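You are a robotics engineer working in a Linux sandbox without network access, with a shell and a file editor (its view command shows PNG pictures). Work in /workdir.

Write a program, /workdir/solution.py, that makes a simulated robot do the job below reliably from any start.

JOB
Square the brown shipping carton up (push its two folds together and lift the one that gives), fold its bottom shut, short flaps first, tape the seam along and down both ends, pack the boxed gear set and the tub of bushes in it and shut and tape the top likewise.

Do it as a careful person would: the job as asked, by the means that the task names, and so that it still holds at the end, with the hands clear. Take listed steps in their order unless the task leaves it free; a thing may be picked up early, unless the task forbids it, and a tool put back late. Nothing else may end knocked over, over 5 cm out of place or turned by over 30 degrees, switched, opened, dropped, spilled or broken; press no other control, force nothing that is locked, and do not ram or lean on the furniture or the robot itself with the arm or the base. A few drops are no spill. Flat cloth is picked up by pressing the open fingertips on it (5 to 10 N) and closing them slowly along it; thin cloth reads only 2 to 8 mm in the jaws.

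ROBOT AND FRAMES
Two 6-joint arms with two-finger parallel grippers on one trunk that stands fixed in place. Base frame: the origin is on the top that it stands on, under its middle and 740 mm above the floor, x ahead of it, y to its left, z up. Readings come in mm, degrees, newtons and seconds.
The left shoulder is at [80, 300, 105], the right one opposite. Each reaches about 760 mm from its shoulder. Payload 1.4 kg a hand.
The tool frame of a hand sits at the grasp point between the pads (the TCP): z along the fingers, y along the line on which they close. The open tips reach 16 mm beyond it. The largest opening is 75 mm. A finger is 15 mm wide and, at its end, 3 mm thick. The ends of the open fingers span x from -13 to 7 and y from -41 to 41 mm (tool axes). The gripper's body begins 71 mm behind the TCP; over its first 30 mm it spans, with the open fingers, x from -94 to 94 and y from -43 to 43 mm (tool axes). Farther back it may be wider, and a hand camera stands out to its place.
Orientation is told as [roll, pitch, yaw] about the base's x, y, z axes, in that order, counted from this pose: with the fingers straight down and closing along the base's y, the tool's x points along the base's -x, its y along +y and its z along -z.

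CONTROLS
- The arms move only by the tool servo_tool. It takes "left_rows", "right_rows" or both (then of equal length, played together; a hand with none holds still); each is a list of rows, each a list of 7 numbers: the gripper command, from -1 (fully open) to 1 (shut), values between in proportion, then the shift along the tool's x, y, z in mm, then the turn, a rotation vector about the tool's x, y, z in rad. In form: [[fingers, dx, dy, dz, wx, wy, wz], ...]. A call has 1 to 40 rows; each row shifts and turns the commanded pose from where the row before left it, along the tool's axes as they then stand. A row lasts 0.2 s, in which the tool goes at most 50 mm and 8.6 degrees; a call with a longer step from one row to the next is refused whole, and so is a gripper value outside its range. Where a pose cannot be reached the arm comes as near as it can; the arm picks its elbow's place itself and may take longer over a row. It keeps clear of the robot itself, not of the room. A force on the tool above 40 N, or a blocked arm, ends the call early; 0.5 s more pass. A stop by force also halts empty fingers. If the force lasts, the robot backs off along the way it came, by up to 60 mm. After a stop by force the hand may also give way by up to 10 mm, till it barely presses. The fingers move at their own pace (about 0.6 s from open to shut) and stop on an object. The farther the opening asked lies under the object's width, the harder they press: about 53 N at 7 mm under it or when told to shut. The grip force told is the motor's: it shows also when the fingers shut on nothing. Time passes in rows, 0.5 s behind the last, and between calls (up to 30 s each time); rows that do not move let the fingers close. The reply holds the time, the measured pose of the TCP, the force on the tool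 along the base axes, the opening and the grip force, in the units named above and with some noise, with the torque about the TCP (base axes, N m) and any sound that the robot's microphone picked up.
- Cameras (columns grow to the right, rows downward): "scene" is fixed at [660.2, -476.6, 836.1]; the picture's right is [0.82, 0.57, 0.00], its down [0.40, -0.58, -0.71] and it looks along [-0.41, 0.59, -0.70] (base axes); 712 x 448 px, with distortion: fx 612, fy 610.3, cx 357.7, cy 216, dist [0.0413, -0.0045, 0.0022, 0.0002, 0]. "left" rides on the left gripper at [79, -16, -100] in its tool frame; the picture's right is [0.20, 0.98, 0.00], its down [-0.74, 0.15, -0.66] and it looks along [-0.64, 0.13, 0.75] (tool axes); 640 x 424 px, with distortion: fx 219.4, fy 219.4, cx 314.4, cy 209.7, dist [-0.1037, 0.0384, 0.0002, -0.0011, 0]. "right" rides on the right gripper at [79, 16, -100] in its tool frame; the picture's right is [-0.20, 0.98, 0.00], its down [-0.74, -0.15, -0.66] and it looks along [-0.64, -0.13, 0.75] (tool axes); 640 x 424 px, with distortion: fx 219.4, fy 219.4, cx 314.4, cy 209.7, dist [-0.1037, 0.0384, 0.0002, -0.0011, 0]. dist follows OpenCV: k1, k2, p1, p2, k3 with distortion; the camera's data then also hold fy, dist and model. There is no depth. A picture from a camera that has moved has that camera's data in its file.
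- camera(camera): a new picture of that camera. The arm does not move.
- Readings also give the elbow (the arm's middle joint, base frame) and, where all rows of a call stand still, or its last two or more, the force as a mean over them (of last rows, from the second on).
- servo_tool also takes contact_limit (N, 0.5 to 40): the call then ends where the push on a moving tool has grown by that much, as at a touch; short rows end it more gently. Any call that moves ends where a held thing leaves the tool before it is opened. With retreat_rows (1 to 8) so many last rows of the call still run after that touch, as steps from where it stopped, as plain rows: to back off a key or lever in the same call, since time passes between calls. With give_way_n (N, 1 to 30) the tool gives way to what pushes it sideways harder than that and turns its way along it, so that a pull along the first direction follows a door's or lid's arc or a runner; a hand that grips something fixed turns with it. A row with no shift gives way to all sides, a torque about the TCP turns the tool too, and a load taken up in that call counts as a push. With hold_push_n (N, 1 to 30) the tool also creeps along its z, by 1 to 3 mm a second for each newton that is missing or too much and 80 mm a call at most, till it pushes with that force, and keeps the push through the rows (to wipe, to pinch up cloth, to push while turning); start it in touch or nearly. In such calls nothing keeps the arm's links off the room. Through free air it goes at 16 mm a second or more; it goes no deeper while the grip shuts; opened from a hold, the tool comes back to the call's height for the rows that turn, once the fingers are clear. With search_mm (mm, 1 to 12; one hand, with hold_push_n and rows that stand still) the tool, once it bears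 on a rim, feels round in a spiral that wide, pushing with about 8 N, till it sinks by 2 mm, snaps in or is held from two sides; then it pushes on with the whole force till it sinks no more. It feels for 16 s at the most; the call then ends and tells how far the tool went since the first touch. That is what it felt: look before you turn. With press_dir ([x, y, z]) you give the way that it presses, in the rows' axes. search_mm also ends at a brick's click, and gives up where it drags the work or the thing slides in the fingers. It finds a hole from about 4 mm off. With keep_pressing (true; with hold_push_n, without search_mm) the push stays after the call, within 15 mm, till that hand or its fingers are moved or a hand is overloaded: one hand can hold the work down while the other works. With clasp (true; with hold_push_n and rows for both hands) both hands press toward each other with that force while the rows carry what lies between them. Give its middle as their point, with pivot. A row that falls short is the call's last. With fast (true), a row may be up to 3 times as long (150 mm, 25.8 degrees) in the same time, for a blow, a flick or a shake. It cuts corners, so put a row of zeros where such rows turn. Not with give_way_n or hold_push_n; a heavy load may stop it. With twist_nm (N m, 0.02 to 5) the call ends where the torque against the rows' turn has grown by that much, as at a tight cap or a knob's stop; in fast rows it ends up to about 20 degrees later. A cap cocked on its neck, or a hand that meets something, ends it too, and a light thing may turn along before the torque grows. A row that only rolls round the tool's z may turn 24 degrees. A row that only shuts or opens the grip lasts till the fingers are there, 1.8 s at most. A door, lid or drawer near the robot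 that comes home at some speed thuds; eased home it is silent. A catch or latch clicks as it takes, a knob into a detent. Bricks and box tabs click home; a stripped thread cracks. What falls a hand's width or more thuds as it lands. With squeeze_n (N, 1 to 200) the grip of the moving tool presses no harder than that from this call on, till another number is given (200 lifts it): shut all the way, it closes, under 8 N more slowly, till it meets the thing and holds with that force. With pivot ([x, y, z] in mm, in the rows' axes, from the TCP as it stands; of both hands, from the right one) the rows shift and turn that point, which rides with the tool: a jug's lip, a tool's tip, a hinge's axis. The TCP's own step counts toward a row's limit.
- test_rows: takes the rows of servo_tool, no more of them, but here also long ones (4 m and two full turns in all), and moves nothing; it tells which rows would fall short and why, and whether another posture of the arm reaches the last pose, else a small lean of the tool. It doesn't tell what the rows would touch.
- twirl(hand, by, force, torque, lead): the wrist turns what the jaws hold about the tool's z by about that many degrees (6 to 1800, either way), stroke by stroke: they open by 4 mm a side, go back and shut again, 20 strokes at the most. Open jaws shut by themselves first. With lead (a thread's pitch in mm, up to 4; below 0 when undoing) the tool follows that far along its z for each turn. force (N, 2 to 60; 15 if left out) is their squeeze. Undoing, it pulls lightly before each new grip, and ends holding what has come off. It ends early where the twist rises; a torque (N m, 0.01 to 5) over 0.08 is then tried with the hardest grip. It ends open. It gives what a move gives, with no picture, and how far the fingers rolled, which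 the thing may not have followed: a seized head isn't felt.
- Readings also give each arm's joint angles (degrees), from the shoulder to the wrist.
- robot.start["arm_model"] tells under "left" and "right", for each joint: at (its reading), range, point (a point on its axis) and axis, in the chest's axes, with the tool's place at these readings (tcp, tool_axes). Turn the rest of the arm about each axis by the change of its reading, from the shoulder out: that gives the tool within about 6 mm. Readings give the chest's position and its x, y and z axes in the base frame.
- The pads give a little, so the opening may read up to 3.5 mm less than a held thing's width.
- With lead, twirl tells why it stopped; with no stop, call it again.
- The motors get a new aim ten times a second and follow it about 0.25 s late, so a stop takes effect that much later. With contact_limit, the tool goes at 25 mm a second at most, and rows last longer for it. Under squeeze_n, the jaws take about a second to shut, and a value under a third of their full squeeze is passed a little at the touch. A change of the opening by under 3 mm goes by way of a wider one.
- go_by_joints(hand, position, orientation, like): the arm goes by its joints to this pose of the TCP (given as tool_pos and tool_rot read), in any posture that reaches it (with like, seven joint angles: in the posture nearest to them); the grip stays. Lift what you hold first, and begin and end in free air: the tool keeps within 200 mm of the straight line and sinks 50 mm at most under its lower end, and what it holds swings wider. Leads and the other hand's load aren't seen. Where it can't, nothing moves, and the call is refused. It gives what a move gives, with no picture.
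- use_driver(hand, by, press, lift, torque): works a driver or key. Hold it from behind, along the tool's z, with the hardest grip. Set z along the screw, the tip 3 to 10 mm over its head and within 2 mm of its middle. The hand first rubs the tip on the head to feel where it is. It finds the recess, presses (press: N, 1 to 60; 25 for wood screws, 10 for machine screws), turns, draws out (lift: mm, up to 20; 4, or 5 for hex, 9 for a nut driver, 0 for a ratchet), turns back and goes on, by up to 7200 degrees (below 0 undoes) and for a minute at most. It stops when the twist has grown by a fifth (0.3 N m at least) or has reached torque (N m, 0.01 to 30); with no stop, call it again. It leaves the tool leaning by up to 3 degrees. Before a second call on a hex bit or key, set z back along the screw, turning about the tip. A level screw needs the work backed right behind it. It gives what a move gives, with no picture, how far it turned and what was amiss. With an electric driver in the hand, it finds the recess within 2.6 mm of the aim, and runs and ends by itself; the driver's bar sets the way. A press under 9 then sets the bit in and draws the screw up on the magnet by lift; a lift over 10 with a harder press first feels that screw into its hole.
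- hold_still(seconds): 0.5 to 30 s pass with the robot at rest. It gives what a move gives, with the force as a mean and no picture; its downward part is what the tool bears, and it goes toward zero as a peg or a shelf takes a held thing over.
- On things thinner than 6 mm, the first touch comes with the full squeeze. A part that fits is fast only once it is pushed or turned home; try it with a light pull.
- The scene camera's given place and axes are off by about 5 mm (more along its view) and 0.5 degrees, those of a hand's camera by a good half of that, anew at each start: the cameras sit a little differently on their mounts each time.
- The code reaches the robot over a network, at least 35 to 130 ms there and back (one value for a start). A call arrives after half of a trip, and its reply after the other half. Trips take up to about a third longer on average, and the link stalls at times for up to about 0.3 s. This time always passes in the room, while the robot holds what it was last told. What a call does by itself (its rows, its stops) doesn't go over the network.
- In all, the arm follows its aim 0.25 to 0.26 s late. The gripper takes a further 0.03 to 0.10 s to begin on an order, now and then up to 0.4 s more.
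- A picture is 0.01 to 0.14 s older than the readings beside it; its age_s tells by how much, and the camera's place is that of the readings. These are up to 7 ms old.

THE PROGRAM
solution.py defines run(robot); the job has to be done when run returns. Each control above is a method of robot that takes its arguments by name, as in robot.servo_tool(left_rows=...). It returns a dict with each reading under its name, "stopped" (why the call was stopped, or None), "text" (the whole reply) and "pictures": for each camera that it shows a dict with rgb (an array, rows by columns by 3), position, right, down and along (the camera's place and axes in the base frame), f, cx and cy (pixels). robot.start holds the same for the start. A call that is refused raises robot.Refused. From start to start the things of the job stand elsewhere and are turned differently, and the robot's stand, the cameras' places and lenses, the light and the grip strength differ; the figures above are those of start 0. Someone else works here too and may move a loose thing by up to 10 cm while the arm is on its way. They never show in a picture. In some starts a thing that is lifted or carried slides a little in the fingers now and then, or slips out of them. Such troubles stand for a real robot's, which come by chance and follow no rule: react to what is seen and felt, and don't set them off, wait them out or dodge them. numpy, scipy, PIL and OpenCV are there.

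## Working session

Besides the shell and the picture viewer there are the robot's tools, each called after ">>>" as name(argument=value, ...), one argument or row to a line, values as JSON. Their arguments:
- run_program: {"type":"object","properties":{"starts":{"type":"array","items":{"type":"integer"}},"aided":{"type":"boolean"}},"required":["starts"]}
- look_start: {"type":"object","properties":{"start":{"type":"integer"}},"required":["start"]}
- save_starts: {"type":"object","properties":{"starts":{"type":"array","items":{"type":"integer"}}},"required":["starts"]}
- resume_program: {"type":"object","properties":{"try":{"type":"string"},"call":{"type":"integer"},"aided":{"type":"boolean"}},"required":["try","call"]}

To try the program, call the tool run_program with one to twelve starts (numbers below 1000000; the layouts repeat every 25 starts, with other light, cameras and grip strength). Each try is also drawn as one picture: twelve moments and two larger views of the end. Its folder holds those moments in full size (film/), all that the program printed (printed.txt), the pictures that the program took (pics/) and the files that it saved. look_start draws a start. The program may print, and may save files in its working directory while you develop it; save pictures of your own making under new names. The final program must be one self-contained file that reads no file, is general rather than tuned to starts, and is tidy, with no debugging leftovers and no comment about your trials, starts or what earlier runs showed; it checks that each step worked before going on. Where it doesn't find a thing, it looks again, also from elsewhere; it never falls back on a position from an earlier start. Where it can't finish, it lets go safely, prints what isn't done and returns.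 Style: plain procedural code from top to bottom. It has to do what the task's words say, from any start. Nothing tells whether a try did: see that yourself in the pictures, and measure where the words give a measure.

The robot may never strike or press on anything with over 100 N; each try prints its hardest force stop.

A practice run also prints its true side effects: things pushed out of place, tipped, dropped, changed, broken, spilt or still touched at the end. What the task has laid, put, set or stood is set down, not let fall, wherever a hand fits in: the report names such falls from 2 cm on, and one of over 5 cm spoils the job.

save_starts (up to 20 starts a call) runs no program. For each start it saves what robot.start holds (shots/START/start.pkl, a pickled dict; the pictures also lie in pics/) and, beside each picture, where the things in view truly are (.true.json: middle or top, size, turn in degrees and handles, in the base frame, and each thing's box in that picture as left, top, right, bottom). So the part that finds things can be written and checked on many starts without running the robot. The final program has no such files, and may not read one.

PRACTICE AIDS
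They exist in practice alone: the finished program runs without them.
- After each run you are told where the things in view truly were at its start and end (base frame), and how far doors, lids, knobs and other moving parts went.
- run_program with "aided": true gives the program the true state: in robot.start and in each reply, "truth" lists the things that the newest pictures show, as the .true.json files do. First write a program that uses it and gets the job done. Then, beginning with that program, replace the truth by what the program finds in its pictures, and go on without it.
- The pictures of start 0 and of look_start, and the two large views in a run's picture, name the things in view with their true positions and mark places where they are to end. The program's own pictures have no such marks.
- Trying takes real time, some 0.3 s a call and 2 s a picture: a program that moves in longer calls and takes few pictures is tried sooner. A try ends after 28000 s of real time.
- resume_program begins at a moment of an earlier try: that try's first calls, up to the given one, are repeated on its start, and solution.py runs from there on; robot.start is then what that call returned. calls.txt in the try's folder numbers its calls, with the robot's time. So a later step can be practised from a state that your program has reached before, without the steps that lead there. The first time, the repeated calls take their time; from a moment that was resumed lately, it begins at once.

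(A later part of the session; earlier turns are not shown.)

View /workdir/v/b4.png

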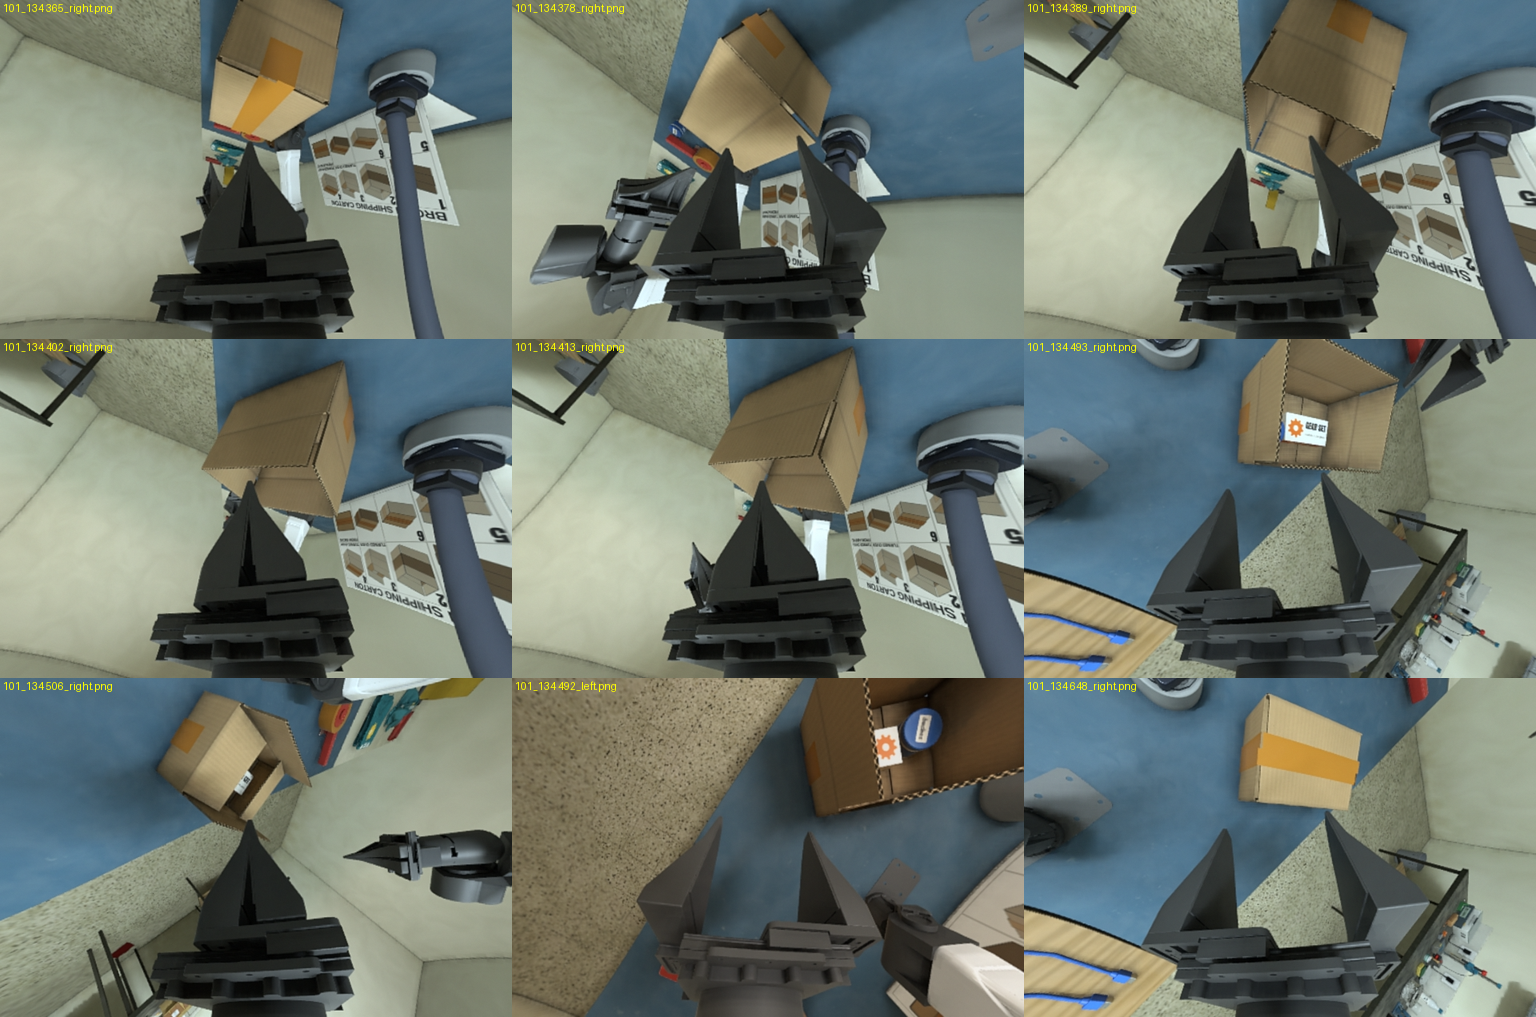

